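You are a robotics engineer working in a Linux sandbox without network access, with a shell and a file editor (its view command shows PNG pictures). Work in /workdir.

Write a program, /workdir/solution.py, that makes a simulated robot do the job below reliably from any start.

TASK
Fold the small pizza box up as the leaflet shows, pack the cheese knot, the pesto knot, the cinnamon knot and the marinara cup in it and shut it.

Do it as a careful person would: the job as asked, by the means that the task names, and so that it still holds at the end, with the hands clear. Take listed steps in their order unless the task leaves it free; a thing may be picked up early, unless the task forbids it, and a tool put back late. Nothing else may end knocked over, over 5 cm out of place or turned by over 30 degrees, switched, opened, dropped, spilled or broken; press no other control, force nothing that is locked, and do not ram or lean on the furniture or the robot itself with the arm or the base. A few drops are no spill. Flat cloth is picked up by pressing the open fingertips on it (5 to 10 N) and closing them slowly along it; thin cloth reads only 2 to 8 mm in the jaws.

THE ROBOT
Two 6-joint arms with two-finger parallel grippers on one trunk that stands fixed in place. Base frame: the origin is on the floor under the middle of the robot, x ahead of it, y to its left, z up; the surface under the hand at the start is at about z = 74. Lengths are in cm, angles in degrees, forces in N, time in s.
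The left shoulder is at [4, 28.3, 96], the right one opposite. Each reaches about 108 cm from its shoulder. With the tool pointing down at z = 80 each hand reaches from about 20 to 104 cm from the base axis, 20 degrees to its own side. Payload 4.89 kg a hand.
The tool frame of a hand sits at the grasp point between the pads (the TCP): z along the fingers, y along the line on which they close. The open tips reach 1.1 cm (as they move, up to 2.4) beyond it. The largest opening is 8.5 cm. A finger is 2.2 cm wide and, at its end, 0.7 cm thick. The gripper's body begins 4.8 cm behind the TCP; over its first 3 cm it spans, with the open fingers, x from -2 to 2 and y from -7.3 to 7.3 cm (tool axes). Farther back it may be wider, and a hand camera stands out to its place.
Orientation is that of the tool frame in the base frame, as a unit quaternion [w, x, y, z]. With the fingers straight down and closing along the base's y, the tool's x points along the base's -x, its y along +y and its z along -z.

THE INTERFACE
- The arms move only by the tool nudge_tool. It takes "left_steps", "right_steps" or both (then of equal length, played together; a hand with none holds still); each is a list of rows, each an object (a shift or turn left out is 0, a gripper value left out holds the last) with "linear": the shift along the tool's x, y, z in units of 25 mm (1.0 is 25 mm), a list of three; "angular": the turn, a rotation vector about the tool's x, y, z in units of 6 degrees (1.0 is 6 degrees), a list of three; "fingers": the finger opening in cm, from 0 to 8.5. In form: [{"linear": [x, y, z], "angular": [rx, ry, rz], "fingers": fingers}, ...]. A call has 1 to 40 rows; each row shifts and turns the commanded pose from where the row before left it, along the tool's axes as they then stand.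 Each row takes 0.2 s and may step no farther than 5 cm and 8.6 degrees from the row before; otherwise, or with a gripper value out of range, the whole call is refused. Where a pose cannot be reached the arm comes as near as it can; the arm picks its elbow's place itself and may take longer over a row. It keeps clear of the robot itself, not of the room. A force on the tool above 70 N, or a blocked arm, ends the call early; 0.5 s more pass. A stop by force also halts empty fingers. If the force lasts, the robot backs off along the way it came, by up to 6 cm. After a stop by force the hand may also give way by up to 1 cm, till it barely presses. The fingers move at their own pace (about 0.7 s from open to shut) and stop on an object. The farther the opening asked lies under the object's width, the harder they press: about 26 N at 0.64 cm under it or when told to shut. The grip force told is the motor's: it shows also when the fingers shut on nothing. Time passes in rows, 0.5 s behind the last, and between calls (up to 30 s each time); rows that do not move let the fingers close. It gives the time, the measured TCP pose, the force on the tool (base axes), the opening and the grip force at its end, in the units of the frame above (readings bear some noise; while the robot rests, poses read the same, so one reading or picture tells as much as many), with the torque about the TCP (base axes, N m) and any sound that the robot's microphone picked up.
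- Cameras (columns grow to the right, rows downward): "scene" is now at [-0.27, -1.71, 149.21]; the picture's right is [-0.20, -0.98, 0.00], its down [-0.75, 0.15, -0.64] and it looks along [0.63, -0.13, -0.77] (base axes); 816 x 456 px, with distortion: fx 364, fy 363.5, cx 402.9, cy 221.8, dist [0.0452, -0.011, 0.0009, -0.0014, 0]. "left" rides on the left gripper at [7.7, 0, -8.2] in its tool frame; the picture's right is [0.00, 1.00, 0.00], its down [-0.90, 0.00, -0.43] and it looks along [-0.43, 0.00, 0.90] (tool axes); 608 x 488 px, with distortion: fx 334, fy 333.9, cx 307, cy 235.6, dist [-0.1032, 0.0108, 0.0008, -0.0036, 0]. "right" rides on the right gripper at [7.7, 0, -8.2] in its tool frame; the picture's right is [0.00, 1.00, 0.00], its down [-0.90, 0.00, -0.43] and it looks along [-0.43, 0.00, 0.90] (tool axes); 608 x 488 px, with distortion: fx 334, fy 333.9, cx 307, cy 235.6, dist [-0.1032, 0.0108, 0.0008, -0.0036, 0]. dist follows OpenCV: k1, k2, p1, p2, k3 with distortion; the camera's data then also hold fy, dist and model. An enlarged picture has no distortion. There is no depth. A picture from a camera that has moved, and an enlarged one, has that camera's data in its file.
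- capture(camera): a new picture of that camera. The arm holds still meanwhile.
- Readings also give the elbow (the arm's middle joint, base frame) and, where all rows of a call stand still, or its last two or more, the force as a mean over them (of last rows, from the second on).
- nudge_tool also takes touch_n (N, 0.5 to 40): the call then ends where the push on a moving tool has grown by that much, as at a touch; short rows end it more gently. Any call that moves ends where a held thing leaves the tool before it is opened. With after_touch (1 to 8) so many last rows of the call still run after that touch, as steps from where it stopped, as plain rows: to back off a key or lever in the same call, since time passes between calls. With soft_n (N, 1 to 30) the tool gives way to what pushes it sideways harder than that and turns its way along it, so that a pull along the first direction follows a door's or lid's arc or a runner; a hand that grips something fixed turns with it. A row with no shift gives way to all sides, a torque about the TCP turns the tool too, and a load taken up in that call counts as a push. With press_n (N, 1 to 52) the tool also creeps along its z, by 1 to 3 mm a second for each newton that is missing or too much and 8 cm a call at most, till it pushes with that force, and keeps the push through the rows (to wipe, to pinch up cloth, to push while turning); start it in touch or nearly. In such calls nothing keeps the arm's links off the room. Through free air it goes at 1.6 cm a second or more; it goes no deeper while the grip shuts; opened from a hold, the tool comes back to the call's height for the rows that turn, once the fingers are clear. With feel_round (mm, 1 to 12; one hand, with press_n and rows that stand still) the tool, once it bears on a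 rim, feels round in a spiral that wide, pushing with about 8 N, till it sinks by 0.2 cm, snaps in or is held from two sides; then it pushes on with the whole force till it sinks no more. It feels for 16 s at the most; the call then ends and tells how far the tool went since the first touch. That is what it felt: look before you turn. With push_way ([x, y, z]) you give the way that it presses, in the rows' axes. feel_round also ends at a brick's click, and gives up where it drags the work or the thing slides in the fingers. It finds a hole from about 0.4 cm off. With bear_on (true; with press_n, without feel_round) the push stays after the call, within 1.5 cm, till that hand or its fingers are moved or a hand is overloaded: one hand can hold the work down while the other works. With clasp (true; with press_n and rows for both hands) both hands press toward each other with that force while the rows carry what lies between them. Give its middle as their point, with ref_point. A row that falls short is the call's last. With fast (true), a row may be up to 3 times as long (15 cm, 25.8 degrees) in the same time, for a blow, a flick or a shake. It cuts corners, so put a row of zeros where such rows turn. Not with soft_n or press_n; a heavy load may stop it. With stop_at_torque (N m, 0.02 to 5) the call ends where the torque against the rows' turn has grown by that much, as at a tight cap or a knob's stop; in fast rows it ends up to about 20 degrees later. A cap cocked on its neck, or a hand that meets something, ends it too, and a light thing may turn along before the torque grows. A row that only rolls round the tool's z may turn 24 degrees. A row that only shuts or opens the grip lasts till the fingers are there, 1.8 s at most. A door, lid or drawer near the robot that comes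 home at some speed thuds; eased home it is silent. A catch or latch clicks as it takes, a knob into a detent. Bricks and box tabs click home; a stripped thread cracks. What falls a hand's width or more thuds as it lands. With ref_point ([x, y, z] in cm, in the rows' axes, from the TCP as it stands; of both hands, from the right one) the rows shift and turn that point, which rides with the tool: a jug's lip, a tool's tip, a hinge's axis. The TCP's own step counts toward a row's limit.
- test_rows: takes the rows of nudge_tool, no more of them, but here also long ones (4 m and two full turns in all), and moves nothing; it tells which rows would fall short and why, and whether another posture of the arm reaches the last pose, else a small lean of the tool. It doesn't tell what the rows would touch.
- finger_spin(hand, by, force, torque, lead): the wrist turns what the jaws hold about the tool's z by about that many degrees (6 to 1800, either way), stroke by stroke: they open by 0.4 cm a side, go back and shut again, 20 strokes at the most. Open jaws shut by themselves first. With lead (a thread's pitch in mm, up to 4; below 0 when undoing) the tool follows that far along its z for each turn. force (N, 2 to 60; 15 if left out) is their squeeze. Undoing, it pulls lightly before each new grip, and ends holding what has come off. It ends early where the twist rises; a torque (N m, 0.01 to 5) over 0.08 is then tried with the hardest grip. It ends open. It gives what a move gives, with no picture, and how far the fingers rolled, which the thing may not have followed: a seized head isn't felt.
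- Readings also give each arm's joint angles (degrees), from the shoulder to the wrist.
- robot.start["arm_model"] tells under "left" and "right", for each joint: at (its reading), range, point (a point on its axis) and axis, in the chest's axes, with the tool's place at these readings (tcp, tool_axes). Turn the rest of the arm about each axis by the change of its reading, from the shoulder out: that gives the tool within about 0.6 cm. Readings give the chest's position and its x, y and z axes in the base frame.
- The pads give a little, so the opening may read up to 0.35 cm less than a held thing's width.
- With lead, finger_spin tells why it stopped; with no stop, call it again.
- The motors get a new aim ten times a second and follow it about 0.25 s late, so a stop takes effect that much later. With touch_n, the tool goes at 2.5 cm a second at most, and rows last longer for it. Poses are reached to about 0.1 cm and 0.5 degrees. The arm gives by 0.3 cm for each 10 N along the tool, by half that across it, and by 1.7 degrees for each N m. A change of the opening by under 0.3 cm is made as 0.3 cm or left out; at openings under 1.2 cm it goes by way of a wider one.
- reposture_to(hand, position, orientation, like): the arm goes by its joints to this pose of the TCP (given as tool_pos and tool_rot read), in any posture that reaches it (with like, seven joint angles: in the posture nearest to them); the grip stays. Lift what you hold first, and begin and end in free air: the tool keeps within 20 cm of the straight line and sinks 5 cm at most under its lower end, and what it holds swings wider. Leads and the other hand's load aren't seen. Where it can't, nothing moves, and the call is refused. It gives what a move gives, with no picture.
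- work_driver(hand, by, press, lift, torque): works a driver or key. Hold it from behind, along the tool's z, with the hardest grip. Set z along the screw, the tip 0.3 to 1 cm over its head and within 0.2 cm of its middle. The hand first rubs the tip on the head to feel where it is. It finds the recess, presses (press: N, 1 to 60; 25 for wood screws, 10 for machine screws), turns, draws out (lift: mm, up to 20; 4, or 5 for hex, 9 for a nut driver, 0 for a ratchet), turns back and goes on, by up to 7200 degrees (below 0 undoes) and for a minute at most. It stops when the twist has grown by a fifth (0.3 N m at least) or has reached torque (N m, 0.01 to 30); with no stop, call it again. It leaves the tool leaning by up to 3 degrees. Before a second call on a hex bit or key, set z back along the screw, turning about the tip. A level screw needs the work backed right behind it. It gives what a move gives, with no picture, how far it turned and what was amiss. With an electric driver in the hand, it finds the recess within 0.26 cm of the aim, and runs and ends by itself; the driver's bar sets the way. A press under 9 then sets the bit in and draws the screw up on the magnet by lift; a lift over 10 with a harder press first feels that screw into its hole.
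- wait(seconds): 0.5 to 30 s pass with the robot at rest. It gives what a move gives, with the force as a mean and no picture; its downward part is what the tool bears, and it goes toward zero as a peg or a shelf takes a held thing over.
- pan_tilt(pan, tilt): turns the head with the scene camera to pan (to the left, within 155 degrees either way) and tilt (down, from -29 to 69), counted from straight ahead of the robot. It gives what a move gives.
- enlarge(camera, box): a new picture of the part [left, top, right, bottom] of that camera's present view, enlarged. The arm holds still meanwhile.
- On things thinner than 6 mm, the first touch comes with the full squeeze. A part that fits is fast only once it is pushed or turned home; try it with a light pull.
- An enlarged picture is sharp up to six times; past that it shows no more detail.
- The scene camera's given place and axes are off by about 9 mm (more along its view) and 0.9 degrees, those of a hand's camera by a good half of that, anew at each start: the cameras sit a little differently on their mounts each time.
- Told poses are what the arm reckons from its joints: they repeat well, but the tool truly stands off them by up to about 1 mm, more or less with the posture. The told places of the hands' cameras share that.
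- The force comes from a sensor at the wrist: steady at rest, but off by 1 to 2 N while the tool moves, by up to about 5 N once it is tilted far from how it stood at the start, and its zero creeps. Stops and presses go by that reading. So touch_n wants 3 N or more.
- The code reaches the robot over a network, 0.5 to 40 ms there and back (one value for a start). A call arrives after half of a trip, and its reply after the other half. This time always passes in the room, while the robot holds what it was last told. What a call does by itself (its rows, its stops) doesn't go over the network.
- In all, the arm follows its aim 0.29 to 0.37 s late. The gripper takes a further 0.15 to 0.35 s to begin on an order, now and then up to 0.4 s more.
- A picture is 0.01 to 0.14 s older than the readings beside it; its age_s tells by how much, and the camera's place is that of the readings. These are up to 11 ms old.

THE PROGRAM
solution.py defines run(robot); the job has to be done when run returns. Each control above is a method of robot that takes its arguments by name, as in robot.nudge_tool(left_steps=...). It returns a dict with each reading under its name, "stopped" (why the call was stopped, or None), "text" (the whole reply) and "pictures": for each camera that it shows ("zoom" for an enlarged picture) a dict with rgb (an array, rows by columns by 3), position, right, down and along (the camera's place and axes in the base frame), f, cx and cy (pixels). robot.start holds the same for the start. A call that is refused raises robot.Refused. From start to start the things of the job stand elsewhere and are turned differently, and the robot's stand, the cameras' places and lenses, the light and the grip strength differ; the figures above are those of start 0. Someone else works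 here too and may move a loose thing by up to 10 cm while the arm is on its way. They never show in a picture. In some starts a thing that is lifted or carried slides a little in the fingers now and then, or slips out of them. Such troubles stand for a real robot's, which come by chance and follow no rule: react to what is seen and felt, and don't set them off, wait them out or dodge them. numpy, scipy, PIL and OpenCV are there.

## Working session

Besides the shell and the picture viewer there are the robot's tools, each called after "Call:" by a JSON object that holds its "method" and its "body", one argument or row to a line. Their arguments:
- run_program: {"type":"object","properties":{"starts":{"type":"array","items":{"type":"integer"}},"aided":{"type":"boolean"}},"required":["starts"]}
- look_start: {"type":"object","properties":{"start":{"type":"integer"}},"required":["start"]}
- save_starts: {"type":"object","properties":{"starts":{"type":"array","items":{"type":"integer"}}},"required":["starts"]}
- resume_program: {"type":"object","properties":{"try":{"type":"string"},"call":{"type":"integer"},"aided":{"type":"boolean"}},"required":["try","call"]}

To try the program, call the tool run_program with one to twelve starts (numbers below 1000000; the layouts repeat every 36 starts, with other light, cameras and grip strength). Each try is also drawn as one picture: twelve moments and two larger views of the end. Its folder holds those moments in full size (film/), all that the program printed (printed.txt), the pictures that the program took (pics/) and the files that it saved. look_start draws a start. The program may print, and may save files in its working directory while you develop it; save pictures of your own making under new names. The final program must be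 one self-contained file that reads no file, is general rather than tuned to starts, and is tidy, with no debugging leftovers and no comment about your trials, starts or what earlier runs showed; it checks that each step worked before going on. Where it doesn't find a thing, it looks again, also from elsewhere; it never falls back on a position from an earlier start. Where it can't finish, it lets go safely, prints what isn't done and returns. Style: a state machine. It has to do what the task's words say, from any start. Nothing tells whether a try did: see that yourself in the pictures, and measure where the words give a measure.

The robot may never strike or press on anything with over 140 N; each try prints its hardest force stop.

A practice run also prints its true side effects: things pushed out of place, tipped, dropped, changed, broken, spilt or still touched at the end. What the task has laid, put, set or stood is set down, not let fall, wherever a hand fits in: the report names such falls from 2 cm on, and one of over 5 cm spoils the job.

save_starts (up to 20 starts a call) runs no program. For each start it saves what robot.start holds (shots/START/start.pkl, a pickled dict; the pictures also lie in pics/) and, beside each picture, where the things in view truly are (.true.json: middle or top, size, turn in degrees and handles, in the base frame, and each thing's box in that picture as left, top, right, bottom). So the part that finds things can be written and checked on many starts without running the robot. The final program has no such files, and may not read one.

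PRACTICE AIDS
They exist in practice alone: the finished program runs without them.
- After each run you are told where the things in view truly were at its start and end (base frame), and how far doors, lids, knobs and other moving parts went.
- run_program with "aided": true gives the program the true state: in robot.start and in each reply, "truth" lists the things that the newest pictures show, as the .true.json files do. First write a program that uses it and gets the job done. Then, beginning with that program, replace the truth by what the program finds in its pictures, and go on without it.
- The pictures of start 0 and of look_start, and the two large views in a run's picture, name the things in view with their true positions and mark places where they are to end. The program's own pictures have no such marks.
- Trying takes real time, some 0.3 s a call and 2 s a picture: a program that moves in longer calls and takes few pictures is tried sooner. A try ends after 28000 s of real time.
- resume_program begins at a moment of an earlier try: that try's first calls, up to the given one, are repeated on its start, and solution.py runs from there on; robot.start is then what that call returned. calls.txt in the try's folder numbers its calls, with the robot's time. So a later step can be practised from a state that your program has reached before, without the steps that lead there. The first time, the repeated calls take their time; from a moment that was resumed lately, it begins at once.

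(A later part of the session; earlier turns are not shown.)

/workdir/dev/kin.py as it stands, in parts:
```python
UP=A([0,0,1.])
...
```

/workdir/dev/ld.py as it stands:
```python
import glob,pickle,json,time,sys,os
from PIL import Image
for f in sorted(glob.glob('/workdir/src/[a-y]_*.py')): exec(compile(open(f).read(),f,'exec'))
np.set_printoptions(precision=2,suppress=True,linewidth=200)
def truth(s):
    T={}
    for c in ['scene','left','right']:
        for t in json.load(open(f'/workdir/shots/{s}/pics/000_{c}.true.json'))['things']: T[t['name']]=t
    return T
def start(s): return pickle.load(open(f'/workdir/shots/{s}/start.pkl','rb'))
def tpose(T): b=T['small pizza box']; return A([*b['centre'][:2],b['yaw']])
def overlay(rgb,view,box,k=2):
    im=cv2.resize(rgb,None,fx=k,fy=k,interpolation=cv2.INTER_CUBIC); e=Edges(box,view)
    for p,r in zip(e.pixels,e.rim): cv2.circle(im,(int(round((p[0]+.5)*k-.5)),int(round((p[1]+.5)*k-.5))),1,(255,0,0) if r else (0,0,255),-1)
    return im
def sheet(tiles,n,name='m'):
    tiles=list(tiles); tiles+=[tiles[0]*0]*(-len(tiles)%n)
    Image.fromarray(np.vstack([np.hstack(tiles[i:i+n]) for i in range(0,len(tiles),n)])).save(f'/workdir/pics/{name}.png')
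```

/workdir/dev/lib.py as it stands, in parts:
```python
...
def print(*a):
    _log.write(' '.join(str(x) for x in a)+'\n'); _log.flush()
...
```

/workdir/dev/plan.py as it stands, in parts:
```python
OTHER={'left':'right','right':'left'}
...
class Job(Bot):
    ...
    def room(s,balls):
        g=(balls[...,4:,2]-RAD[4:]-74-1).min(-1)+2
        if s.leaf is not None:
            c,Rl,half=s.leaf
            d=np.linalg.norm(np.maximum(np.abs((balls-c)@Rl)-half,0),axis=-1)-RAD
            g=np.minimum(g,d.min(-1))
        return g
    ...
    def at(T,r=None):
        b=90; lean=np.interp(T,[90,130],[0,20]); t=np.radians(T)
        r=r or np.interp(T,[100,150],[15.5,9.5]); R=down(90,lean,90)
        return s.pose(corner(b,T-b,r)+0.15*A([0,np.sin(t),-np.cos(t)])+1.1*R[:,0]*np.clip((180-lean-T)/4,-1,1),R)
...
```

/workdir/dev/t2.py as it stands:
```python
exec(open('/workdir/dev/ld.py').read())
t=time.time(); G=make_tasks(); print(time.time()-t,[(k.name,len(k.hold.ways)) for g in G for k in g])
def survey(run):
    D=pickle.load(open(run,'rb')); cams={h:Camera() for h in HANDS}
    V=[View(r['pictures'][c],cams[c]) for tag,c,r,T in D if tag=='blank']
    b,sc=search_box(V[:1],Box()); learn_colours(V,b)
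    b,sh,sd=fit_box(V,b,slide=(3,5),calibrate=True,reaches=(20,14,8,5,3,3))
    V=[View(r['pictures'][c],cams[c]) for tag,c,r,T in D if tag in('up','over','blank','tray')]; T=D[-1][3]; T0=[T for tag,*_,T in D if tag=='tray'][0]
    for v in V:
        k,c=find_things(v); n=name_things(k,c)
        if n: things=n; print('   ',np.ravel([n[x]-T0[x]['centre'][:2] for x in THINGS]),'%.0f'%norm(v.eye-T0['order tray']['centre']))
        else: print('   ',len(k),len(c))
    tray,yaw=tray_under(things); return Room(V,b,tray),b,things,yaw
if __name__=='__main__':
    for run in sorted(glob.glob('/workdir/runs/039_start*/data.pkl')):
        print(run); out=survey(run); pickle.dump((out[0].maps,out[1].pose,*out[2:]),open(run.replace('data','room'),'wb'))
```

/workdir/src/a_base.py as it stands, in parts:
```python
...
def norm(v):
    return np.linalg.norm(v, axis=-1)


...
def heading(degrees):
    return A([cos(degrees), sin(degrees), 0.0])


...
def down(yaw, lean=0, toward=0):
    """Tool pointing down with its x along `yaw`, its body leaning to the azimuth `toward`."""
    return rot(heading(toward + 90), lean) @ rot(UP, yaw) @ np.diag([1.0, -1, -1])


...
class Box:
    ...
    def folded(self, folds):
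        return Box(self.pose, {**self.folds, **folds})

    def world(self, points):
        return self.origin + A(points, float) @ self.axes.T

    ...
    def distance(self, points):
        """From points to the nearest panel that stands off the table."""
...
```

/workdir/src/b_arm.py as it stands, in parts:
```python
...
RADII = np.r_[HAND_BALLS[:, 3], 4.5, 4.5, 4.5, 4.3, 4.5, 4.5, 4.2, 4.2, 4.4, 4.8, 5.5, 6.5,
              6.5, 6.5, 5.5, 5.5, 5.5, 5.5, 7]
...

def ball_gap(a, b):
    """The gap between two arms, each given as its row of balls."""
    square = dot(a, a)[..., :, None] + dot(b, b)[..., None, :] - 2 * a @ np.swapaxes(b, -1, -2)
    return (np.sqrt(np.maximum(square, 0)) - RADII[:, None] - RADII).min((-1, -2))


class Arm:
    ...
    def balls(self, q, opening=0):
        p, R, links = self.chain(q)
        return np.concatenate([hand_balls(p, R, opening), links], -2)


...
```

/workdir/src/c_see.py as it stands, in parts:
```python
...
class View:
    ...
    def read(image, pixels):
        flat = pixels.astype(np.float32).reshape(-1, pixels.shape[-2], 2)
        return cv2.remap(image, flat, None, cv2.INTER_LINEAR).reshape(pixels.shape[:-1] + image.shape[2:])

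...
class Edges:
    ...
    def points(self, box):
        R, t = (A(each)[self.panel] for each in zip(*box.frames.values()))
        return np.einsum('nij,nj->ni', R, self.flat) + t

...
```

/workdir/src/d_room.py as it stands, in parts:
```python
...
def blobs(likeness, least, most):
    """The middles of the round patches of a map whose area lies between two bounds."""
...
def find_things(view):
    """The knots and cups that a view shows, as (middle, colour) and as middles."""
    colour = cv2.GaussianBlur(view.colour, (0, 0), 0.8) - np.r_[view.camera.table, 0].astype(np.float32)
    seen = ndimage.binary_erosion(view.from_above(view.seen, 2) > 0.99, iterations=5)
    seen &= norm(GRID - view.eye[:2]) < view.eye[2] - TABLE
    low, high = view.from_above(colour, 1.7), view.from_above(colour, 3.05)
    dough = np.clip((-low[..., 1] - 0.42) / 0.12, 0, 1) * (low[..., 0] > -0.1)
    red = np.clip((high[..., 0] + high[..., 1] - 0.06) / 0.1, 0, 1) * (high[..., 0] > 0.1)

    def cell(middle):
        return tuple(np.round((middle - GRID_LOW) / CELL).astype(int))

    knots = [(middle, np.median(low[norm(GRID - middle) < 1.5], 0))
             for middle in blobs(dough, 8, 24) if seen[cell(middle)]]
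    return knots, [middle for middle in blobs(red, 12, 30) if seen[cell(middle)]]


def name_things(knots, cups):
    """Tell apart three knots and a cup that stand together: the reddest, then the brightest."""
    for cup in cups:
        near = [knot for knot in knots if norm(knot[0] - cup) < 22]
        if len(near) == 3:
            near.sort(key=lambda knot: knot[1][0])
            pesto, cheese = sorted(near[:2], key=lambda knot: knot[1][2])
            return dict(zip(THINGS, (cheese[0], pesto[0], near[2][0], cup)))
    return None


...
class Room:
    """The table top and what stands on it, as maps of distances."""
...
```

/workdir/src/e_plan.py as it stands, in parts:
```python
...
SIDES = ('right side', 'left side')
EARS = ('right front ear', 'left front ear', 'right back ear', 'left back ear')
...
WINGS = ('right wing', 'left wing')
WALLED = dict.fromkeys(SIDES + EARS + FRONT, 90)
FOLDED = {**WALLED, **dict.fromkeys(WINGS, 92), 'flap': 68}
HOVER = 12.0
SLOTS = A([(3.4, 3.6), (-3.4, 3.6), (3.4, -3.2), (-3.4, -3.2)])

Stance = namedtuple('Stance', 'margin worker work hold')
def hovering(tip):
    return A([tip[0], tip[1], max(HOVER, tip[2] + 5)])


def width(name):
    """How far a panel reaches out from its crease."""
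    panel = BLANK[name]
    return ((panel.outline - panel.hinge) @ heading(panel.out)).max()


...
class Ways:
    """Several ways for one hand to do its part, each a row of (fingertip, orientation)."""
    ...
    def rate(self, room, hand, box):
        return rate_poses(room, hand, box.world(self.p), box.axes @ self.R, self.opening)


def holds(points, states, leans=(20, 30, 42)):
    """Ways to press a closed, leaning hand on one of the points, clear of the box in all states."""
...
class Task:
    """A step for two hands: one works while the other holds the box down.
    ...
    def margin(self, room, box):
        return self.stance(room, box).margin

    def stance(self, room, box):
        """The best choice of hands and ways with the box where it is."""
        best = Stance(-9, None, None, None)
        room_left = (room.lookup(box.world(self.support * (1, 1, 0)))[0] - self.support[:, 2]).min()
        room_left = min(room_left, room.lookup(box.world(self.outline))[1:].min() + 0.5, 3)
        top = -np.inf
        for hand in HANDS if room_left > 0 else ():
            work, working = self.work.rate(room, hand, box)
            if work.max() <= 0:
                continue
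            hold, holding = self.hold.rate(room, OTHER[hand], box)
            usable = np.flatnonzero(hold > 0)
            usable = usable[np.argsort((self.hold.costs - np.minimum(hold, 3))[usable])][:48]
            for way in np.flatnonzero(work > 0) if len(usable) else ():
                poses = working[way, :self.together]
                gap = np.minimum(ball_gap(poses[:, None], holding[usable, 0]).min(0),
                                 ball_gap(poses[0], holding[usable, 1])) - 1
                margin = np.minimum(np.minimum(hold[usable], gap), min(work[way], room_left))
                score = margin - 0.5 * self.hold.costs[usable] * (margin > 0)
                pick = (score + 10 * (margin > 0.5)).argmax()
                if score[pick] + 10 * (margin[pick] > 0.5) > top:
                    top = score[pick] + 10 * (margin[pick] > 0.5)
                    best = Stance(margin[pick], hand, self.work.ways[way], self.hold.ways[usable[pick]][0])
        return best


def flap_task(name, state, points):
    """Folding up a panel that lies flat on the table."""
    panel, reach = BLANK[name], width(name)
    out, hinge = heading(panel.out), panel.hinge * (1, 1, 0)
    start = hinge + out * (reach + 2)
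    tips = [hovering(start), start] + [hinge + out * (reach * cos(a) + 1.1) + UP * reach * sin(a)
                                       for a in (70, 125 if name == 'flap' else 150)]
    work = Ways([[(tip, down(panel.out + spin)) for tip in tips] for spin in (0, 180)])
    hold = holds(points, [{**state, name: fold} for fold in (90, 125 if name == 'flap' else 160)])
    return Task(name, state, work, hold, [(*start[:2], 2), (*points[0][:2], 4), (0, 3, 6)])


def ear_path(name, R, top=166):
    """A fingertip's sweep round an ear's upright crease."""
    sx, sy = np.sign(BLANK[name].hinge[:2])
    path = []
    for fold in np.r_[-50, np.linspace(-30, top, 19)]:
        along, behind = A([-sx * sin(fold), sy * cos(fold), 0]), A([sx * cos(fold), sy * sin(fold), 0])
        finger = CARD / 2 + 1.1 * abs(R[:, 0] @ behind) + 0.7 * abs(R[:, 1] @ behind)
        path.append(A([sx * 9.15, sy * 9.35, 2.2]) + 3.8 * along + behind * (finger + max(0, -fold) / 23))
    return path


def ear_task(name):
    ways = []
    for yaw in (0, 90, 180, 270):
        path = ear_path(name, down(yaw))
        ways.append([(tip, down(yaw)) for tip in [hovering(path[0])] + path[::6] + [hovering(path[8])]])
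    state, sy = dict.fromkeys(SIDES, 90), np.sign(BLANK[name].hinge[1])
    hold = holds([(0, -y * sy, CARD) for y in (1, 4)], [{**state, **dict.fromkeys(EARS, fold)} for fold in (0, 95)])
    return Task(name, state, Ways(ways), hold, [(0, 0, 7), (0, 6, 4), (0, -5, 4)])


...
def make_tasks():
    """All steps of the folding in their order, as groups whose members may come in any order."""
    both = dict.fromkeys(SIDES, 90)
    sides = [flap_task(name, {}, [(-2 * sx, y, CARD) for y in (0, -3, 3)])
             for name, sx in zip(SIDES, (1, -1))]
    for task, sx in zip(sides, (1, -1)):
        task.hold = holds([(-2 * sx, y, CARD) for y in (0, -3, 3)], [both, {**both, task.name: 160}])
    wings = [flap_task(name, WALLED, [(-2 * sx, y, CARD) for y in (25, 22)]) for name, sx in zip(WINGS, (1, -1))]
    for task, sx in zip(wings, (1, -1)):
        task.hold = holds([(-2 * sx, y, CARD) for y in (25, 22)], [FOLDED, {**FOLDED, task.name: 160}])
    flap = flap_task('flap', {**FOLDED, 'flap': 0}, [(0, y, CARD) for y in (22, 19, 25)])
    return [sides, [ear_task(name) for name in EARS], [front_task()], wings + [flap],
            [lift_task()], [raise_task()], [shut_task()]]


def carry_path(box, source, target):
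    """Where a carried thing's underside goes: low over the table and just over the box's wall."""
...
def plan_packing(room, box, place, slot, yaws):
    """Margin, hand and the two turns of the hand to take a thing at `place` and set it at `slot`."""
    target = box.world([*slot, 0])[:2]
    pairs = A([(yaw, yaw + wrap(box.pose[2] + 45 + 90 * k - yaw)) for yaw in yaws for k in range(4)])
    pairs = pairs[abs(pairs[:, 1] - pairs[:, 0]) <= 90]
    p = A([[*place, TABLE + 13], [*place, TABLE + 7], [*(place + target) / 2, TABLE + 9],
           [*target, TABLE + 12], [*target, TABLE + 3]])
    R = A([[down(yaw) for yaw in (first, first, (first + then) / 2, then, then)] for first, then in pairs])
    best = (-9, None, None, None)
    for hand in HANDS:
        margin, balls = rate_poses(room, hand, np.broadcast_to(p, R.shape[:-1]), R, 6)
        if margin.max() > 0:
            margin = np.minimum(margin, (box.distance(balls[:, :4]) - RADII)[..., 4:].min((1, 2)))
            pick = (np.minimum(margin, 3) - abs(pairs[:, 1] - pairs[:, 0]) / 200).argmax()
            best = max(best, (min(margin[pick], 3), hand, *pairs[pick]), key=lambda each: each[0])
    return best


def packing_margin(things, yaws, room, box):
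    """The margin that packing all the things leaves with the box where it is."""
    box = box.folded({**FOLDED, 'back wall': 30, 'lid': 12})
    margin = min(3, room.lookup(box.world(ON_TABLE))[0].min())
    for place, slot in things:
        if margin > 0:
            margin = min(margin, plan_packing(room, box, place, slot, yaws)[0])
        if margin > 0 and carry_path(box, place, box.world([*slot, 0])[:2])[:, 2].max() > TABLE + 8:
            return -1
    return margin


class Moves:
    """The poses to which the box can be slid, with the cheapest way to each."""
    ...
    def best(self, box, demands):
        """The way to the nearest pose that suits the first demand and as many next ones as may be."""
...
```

```bash
cd /workdir/src; python3 - <<'E'
s=open('d_room.py').read()
s=s.replace("""    return knots, [middle for middle in blobs(red, 12, 30) if seen[cell(middle)]]
""","""    return knots, [middle for middle in blobs(red, 12, 30)
                   if seen[cell(middle)] and red[abs(norm(GRID - middle) - 4.2) < 0.6].mean() < 0.15]
""")
s=s.replace("""    for cup in cups:
        near = [knot for knot in knots if norm(knot[0] - cup) < 22]
""","""    for cup in sorted(cups, key=lambda cup: sum(norm(knot[0] - cup) for knot in knots)):
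        near = [knot for knot in knots if norm(knot[0] - cup) < 22]
""")
open('d_room.py','w').write(s)
E
python3 /workdir/dev/t2.py | grep -v ' 0 0$' | tr '\n' ' ' | sed 's/ \+/ /g; s#/workdir#\n#g'
cat > /workdir/dev/t3.py <<'E'
exec(open('/workdir/dev/ld.py').read())
G=make_tasks()
def sim(path):
    maps,pose,things,yaw=pickle.load(open(path,'rb')); room=Room.__new__(Room); room.maps=maps; box=Box(pose); out=[]; t0=time.time()
    yaws=[yaw+45+90*k for k in range(4)]
    class P: name='pack'; state=FOLDED; margin=staticmethod(partial(packing_margin,list(zip(things.values(),SLOTS)),yaws))
    groups=[list(g) for g in G[:-1]]+[[P]]+[list(G[-1])]
    for i,g in enumerate(groups):
        while g:
            m=[t.margin(room,box) for t in g]; k=int(np.argmax(m))
            if m[k]>.7:
                t=g.pop(k); out.append(f"{''.join(w[0] for w in t.name.split()) if ' ' in t.name else t.name}{'' if t is P else ':'+t.stance(room,box).worker[0]}{m[k]:.1f}")
                box=box.folded({t.name:90} if t.name in BLANK else WALLED if t.name=='front' else {'back wall':25,'lid':10} if t.name=='raise' else {}); continue
            later=[t for h in groups[i:] for t in h]; t1=time.time()
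            way=Moves(room,box,max(box.folds.values())>60).best(box,[lambda b:max(t.margin(room,b) for t in g)]+[partial(t.margin,room) for t in later])
            if way is None: out.append('FAIL '+g[0].name); print(path[14:26],pose,*out); return
            out.append(f'\n     MOVE {way[-1]-way[0]} n{len(way)} {time.time()-t1:.0f}s'); box=box.at(way[-1])
    print(path[14:26],pose,*out,'%.0fs'%(time.time()-t0))
for path in sorted(glob.glob('/workdir/runs/%s*/room.pkl'%sys.argv[1])): sim(path)
E
python3 /workdir/dev/t3.py 039
```

```text
0.18584322929382324 [('right side', 147), ('left side', 147), ('right front ear', 96), ('left front ear', 96), ('right back ear', 96), ('left back ear', 96), ('front', 98), ('right wing', 103), ('left wing', 103), ('flap', 191), ('lift', 81), ('raise', 36), ('shut', 1)] 
/runs/039_start0/data.pkl 3 0 [-0.08 -0.33 0.06 -0.27 -0.08 -0.36 0.01 -0.32] 61 [-0.01 -0.21 0.04 -0.09 -0.03 -0.21 0.02 -0.12] 59 1 1 [ 0.05 -0.07 -0.01 0. 0.01 -0.17 0.03 -0.15] 29 
/runs/039_start12/data.pkl 2 1 1 1 2 1 1 0 [ 0.01 0.03 -0.12 0. -0.08 -0.07 -0.02 -0.14] 29 
/runs/039_start2/data.pkl [ 0.12 -0.06 0.14 0.05 0.08 0.08 0.18 0.1 ] 55 [ 0.17 0.02 0.12 -0.03 0.16 0. 0.08 0.06] 70 [ 0.05 -0.05 0. 0.02 0.04 0.04 0.03 -0.01] 56 1 2 [0.02 0.09 0.06 0.18 0.05 0.15 0.03 0.1 ] 29 
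/runs/039_start29/data.pkl 1 1 [ 0.19 0.11 0.06 0.05 0.11 -0.15 0.08 -0.06] 65 1 1 [-0.15 0.03 -0.28 -0.09 -0.23 -0.07 -0.23 -0.17] 30 
/runs/039_start30/data.pkl 2 1 [ 0.19 -0.28 0.18 -0.34 0.26 -0.31 0.2 -0.24] 63 2 1 [ 0.2 -0.42 0.15 -0.49 0.27 -0.52 0.17 -0.4 ] 70 [ 0.07 -0.02 0.03 -0.11 0.15 -0.06 0.11 -0.09] 31 
/runs/039_start4/data.pkl [ 0. -0. 0.04 0.1 -0.01 0.01 0.08 0.03] 63 [-0.16 0.15 -0.09 0.25 -0.09 0.21 -0.11 0.29] 68 [-0.16 -0. -0.07 0.08 -0.12 -0.01 -0.13 0.33] 69 1 0 2 0 [-0.01 0.37 0.04 0.42 0.11 0.41 -0.01 0.39] 31 039_start0/r [  78.44  -23.13 -136.25] rs:r2.2 ls:r1.6 rbe:r3.0 rfe:l1.8 
     MOVE [-18.   3.  20.] n7 4s lbe:r1.8 lfe:l1.4 front:l1.2 flap:r1.1 
     MOVE [  27.    3. -110.] n12 7s lw:r1.5 
     MOVE [-30.   0. 110.] n12 5s rw:r1.5 lift:r3.0 
     MOVE [  6.  -3. -40.] n5 5s raise:r3.0 pack0.7 shut:r0.7 20s
039_start12/ [  75.72  -18.75 -127.22] ls:r2.0 
     MOVE [  -6.   -3. -160.] n17 1s rs:r2.2 rfe:r3.0 lfe:r3.0 rbe:l3.0 lbe:r2.1 front:r3.0 
     MOVE [-18.  15. 180.] n19 2s flap:r3.0 rw:r1.5 
     MOVE [  39.   -6. -110.] n14 4s lw:r1.5 lift:r1.2 
     MOVE [-6. -9. 20.] n4 8s raise:r3.0 pack1.1 
     MOVE [-12.   9.  40.] n5 0s shut:r3.0 15s
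039_start2/r [  48.35  -68.12 -137.08] 
     MOVE [-9. 12.  0.] n6 0s rs:r1.1 
     MOVE [  0.   3. -20.] n3 0s ls:r1.9 rbe:r3.0 lbe:r3.0 
     MOVE [  -6.   -3. -200.] n28 1s rfe:r2.9 lfe:r1.8 front:r1.7 flap:l2.5 
     MOVE [15. -6. 40.] n7 6s rw:l1.5 
     MOVE [ 6. 12. 50.] n10 4s lw:r1.5 
     MOVE [-6. -3. 40.] n5 3s lift:r3.0 raise:r3.0 pack1.1 
     MOVE [-6.  3. 20.] n3 1s shut:r3.0 16s
039_start29/ [ 86.09 -20.87  42.7 ] 
     MOVE [-12.  -3.   0.] n5 0s rs:r2.2 
     MOVE [ 0.  9. 40.] n5 2s ls:r2.2 lfe:r3.0 rbe:l3.0 rfe:r2.4 lbe:r1.9 
     MOVE [  0.  -9. -20.] n4 2s front:r2.9 
     MOVE [ -24.   15. -160.] n20 2s flap:r2.1 rw:r1.5 
     MOVE [  30.    6. -120.] n13 6s lw:r1.5 lift:r2.9 raise:r2.0 pack1.1 
     MOVE [-12.  -3.  40.] n5 0s shut:r2.8 13s
039_start30/ [  44.97  -64.56 -171.12] 
     MOVE [0. 9. 0.] n4 0s rs:r1.7 
     MOVE [-6. -3.  0.] n3 0s ls:r2.2 lbe:r2.6 rbe:r1.6 
     MOVE [  6.   9. -40.] n5 0s rfe:l1.8 
     MOVE [-3. -3. 10.] n3 2s lfe:r2.0 
     MOVE [ 15.  18. -20.] n8 1s front:r0.9 flap:r2.0 
     MOVE [-27.  -6. 110.] n13 4s rw:r1.5 
     MOVE [  24.    6. -130.] n14 3s lw:r1.5 
     MOVE [ 0. -3. 20.] n3 2s lift:r3.0 raise:r3.0 pack1.1 shut:r2.4 13s
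039_start4/r [  79.34  -19.   -181.6 ] rs:r2.2 
     MOVE [  -6.   -3. -120.] n13 1s ls:r2.2 rfe:r3.0 lfe:r3.0 rbe:l3.0 lbe:r2.9 front:r2.9 
     MOVE [  6. -15. -40.] n6 2s flap:l2.5 
     MOVE [  0.  30. 130.] n14 8s lw:r1.5 
     MOVE [-15. -30. 150.] n16 5s rw:r1.5 
     MOVE [   6.    3. -120.] n13 3s lift:r3.0 raise:r3.0 
     MOVE [ 0. 21. 10.] n8 95s pack1.1 shut:r2.0 114s
```

```bash
cd /workdir/src; python3 - <<'E'
s=open('e_plan.py').read()
a=s.index("def flap_task"); b=s.index("def ear_path")
s=s[:a]+'''def over_path(name, top, shift):
    """A fingertip's way from a panel's free edge up and over its crease, drifting along the crease."""
    panel, reach, path = BLANK[name], width(name), []
    for fold in np.linspace(10, top, 26):
        if fold < 90:
            early = max(0, 1 - fold / 57)
            out, up = reach * cos(fold) - 0.8 * early, max(0.1, reach * sin(fold) - 1.2 + 0.6 * early)
        else:
            out, up = (reach - 1.2) * cos(fold), (reach - 1.2) * sin(fold) + CARD / 2 * (1 - cos(fold))
        path.append(panel.hinge * (1, 1, 0) + heading(panel.out) * (out + CARD / 2 * sin(fold) + 1.1)
                    + heading(panel.out + 90) * shift + UP * up)
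    return path


def flap_task(name, state, done, points, shifts):
    """Folding up a panel that lies flat on the table."""
    panel, top = BLANK[name], OVERFOLD[name]
    start, ways = panel.hinge * (1, 1, 0) + heading(panel.out) * (width(name) + 2), []
    for shift in shifts:
        over = over_path(name, top, shift)
        ways += [[(tip, down(panel.out + spin)) for tip in (hovering(start), start, over[12], over[-1])]
                 for spin in (0, 180)]
    work = Ways(ways, np.repeat(np.abs(shifts), 2) * 0.1)
    hold = holds([(*point, CARD) for point in points], [done, {**done, name: top}])
    return Task(name, state, work, hold, [(*start[:2], 2), (*points[0], 4), (0, 3, 6)])


'''+s[b:]
s=s.replace("HOVER = 12.0\n","OVERFOLD = {**dict.fromkeys(SIDES + EARS, 166), **dict.fromkeys(WINGS, 161), 'flap': 124}\nHOVER = 12.0\n")
s=s.replace("def ear_path(name, R, top=166):","def ear_path(name, R, top):").replace("path = ear_path(name, down(yaw))","path = ear_path(name, down(yaw), OVERFOLD[name])")
s=s.replace("""    state, sy = dict.fromkeys(SIDES, 90), np.sign(BLANK[name].hinge[1])
    hold = holds([(0, -y * sy, CARD) for y in (1, 4)], [{**state, **dict.fromkeys(EARS, fold)} for fold in (0, 95)])""",
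"""    state, (sx, sy) = dict.fromkeys(SIDES, 90), np.sign(BLANK[name].hinge[:2])
    hold = holds([(-x * sx, -y * sy, CARD) for x, y in ((0, 1), (3, 4))],
                 [{**state, **dict.fromkeys(EARS, fold)} for fold in (0, 95)])""")
a=s.index("    both = dict.fromkeys(SIDES, 90)"); b=s.index("    return [sides,")
s=s[:a]+'''    sides = [flap_task(name, {}, dict.fromkeys(SIDES, 90), [(-2.5 * sx, y) for y in (0, -3, 3)], (0, -5, 5))
             for name, sx in zip(SIDES, (1, -1))]
    wings = [flap_task(name, WALLED, FOLDED, [(-3 * sx, y) for y in (25.5, 22, 29)], (0, -3.5, 3.5))
             for name, sx in zip(WINGS, (1, -1))]
    flap = flap_task('flap', {**FOLDED, 'flap': 0}, FOLDED, [(0, 22), (0, 19)], (0, -4, 4))
'''+s[b:]
a=s.index("        for hand in HANDS if room_left"); b=s.index("def over_path")
s=s[:a]+'''        for hand in HANDS if room_left > 0 else ():
            work, working = self.work.rate(room, hand, box)
            if work.max() <= 0:
                continue
            hold, holding = self.hold.rate(room, OTHER[hand], box)
            ways, usable = np.flatnonzero(work > 0), np.flatnonzero(hold > 0)
            if not len(usable):
                continue
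            margins = np.minimum(np.minimum(work[ways, None], hold[usable]), room_left)
            costs = self.work.costs[ways, None] + self.hold.costs[usable]
            rough = ball_gap(working[ways, None, self.together - 1], holding[usable, 0], slice(6, 24, 2))
            margins = np.minimum(margins, rough - 1)
            for k in np.argsort(-worth(margins, costs), axis=None)[:16]:
                i, j = np.unravel_index(k, margins.shape)
                if worth(margins[i, j], costs[i, j]) <= top:
                    break
                poses, holder = working[ways[i], :self.together], holding[usable[j]]
                margin = min(margins[i, j], ball_gap(poses, holder[0]).min() - 1, ball_gap(poses[0], holder[1]) - 1)
                if worth(margin, costs[i, j]) > top:
                    top = worth(margin, costs[i, j])
                    best = Stance(margin, hand, self.work.ways[ways[i]], self.hold.ways[usable[j]][0])
        return best


def worth(margin, cost):
    return margin + 2 * np.minimum(margin, 1.5) - 0.5 * cost


'''+s[b:]
s=s.replace("[*place, TABLE + 7], [*(place + target) / 2, TABLE + 9],","[*place, TABLE + 9], [*(place + target) / 2, TABLE + 9],")
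s=s.replace("""        if margin > 0 and carry_path(box, place, box.world([*slot, 0])[:2])[:, 2].max() > TABLE + 8:
            return -1
""","""        line = np.linspace([*place, TABLE + 10], box.world([*slot, 10]), 20)
        margin = min(margin, box.distance(line).min() - 2, box.distance(line + 6 * UP).min() - 7)
""")
open('e_plan.py','w').write(s)
s=open('b_arm.py').read()
s=s.replace('''def ball_gap(a, b):
    """The gap between two arms, each given as its row of balls."""
    square''','''def ball_gap(a, b, some=slice(None)):
    """The gap between two arms, each given as its row of balls, of which `some` are looked at."""
    a, b = a[..., some, :], b[..., some, :]
    square''').replace("RADII[:, None] - RADII)","RADII[some, None] - RADII[some])")
open('b_arm.py','w').write(s)
E
sed -i 's/slice(6, 24, 2))/BULKY)/; s/^HOVER = 12.0/BULKY = [6, 7, 9, 10, 12, 16, 19, 21, 24]\nHOVER = 12.0/' e_plan.py; python3 /workdir/dev/t3.py 039
```

```text
039_start0/r [  78.44  -23.13 -136.25] rs:r2.6 ls:r1.6 rbe:r3.0 
     MOVE [ -18.    3. -140.] n15 2s lbe:r2.3 lfe:r2.3 rfe:l1.9 front:r2.7 
     MOVE [ 24. -21. -60.] n9 1s lw:r3.0 flap:l3.0 rw:r2.9 
     MOVE [-24.  27.  60.] n10 2s lift:r3.0 raise:l3.0 pack1.8 shut:l1.7 5s
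039_start12/ [  75.72  -18.75 -127.22] ls:r2.0 
     MOVE [ -18.    9. -140.] n15 1s rs:l2.1 lfe:r2.0 lbe:r2.0 rfe:l1.9 rbe:l1.4 front:r1.7 
     MOVE [ 30.  -3. -20.] n11 1s flap:l3.0 lw:r2.6 rw:l1.9 
     MOVE [-18.   3. 120.] n13 3s lift:r3.0 raise:r3.0 pack2.7 shut:r2.6 5s
039_start2/r [  48.35  -68.12 -137.08] 
     MOVE [-9. 12.  0.] n6 0s rs:r2.0 
     MOVE [  0.  -3. -40.] n5 0s ls:r3.0 rbe:r1.7 lbe:r1.7 
     MOVE [-6. 15. 20.] n7 1s lfe:l3.0 
     MOVE [   3.  -15. -200.] n30 2s rfe:r2.5 front:r3.0 flap:l3.0 rw:r2.9 
     MOVE [   0.   27. -180.] n22 1s lw:r2.1 lift:r2.1 raise:r2.1 pack2.6 shut:r2.1 4s
039_start29/ [ 86.09 -20.87  42.7 ] ls:r1.8 
     MOVE [-12.  -3. -20.] n5 1s rs:r3.0 rfe:r1.9 lfe:r1.9 lbe:l1.8 rbe:r1.4 front:r1.7 lw:r3.0 flap:l3.0 rw:r1.0 
     MOVE [  0.   9. 180.] n19 3s lift:r3.0 raise:r2.9 pack2.7 shut:r3.0 4s
039_start30/ [  44.97  -64.56 -171.12] 
     MOVE [0. 9. 0.] n4 0s rs:r1.7 
     MOVE [-6. -3.  0.] n3 0s ls:r3.0 lbe:r2.6 rbe:r1.6 
     MOVE [-3.  9. 20.] n4 2s lfe:l2.3 
     MOVE [  9.   0. -60.] n7 1s rfe:l1.4 
     MOVE [  -9.  -18. -150.] n30 1s front:r1.0 rw:r1.8 
     MOVE [  6.   3. -20.] n4 1s flap:l3.0 lw:l2.7 
     MOVE [   0.   15. -140.] n18 1s lift:r3.0 raise:r2.8 pack2.6 shut:r3.0 7s
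039_start4/r [  79.34  -19.   -181.6 ] rs:l3.0 
     MOVE [-6. -3. 20.] n3 1s ls:r3.0 rbe:r2.3 lbe:r1.9 rfe:l1.9 lfe:r1.4 
     MOVE [   6.  -15. -180.] n19 1s front:r2.9 rw:r3.0 flap:l3.0 
     MOVE [ -6.  27. 160.] n17 1s lw:r3.0 lift:r3.0 raise:r3.0 pack1.5 shut:r3.0 2s
```

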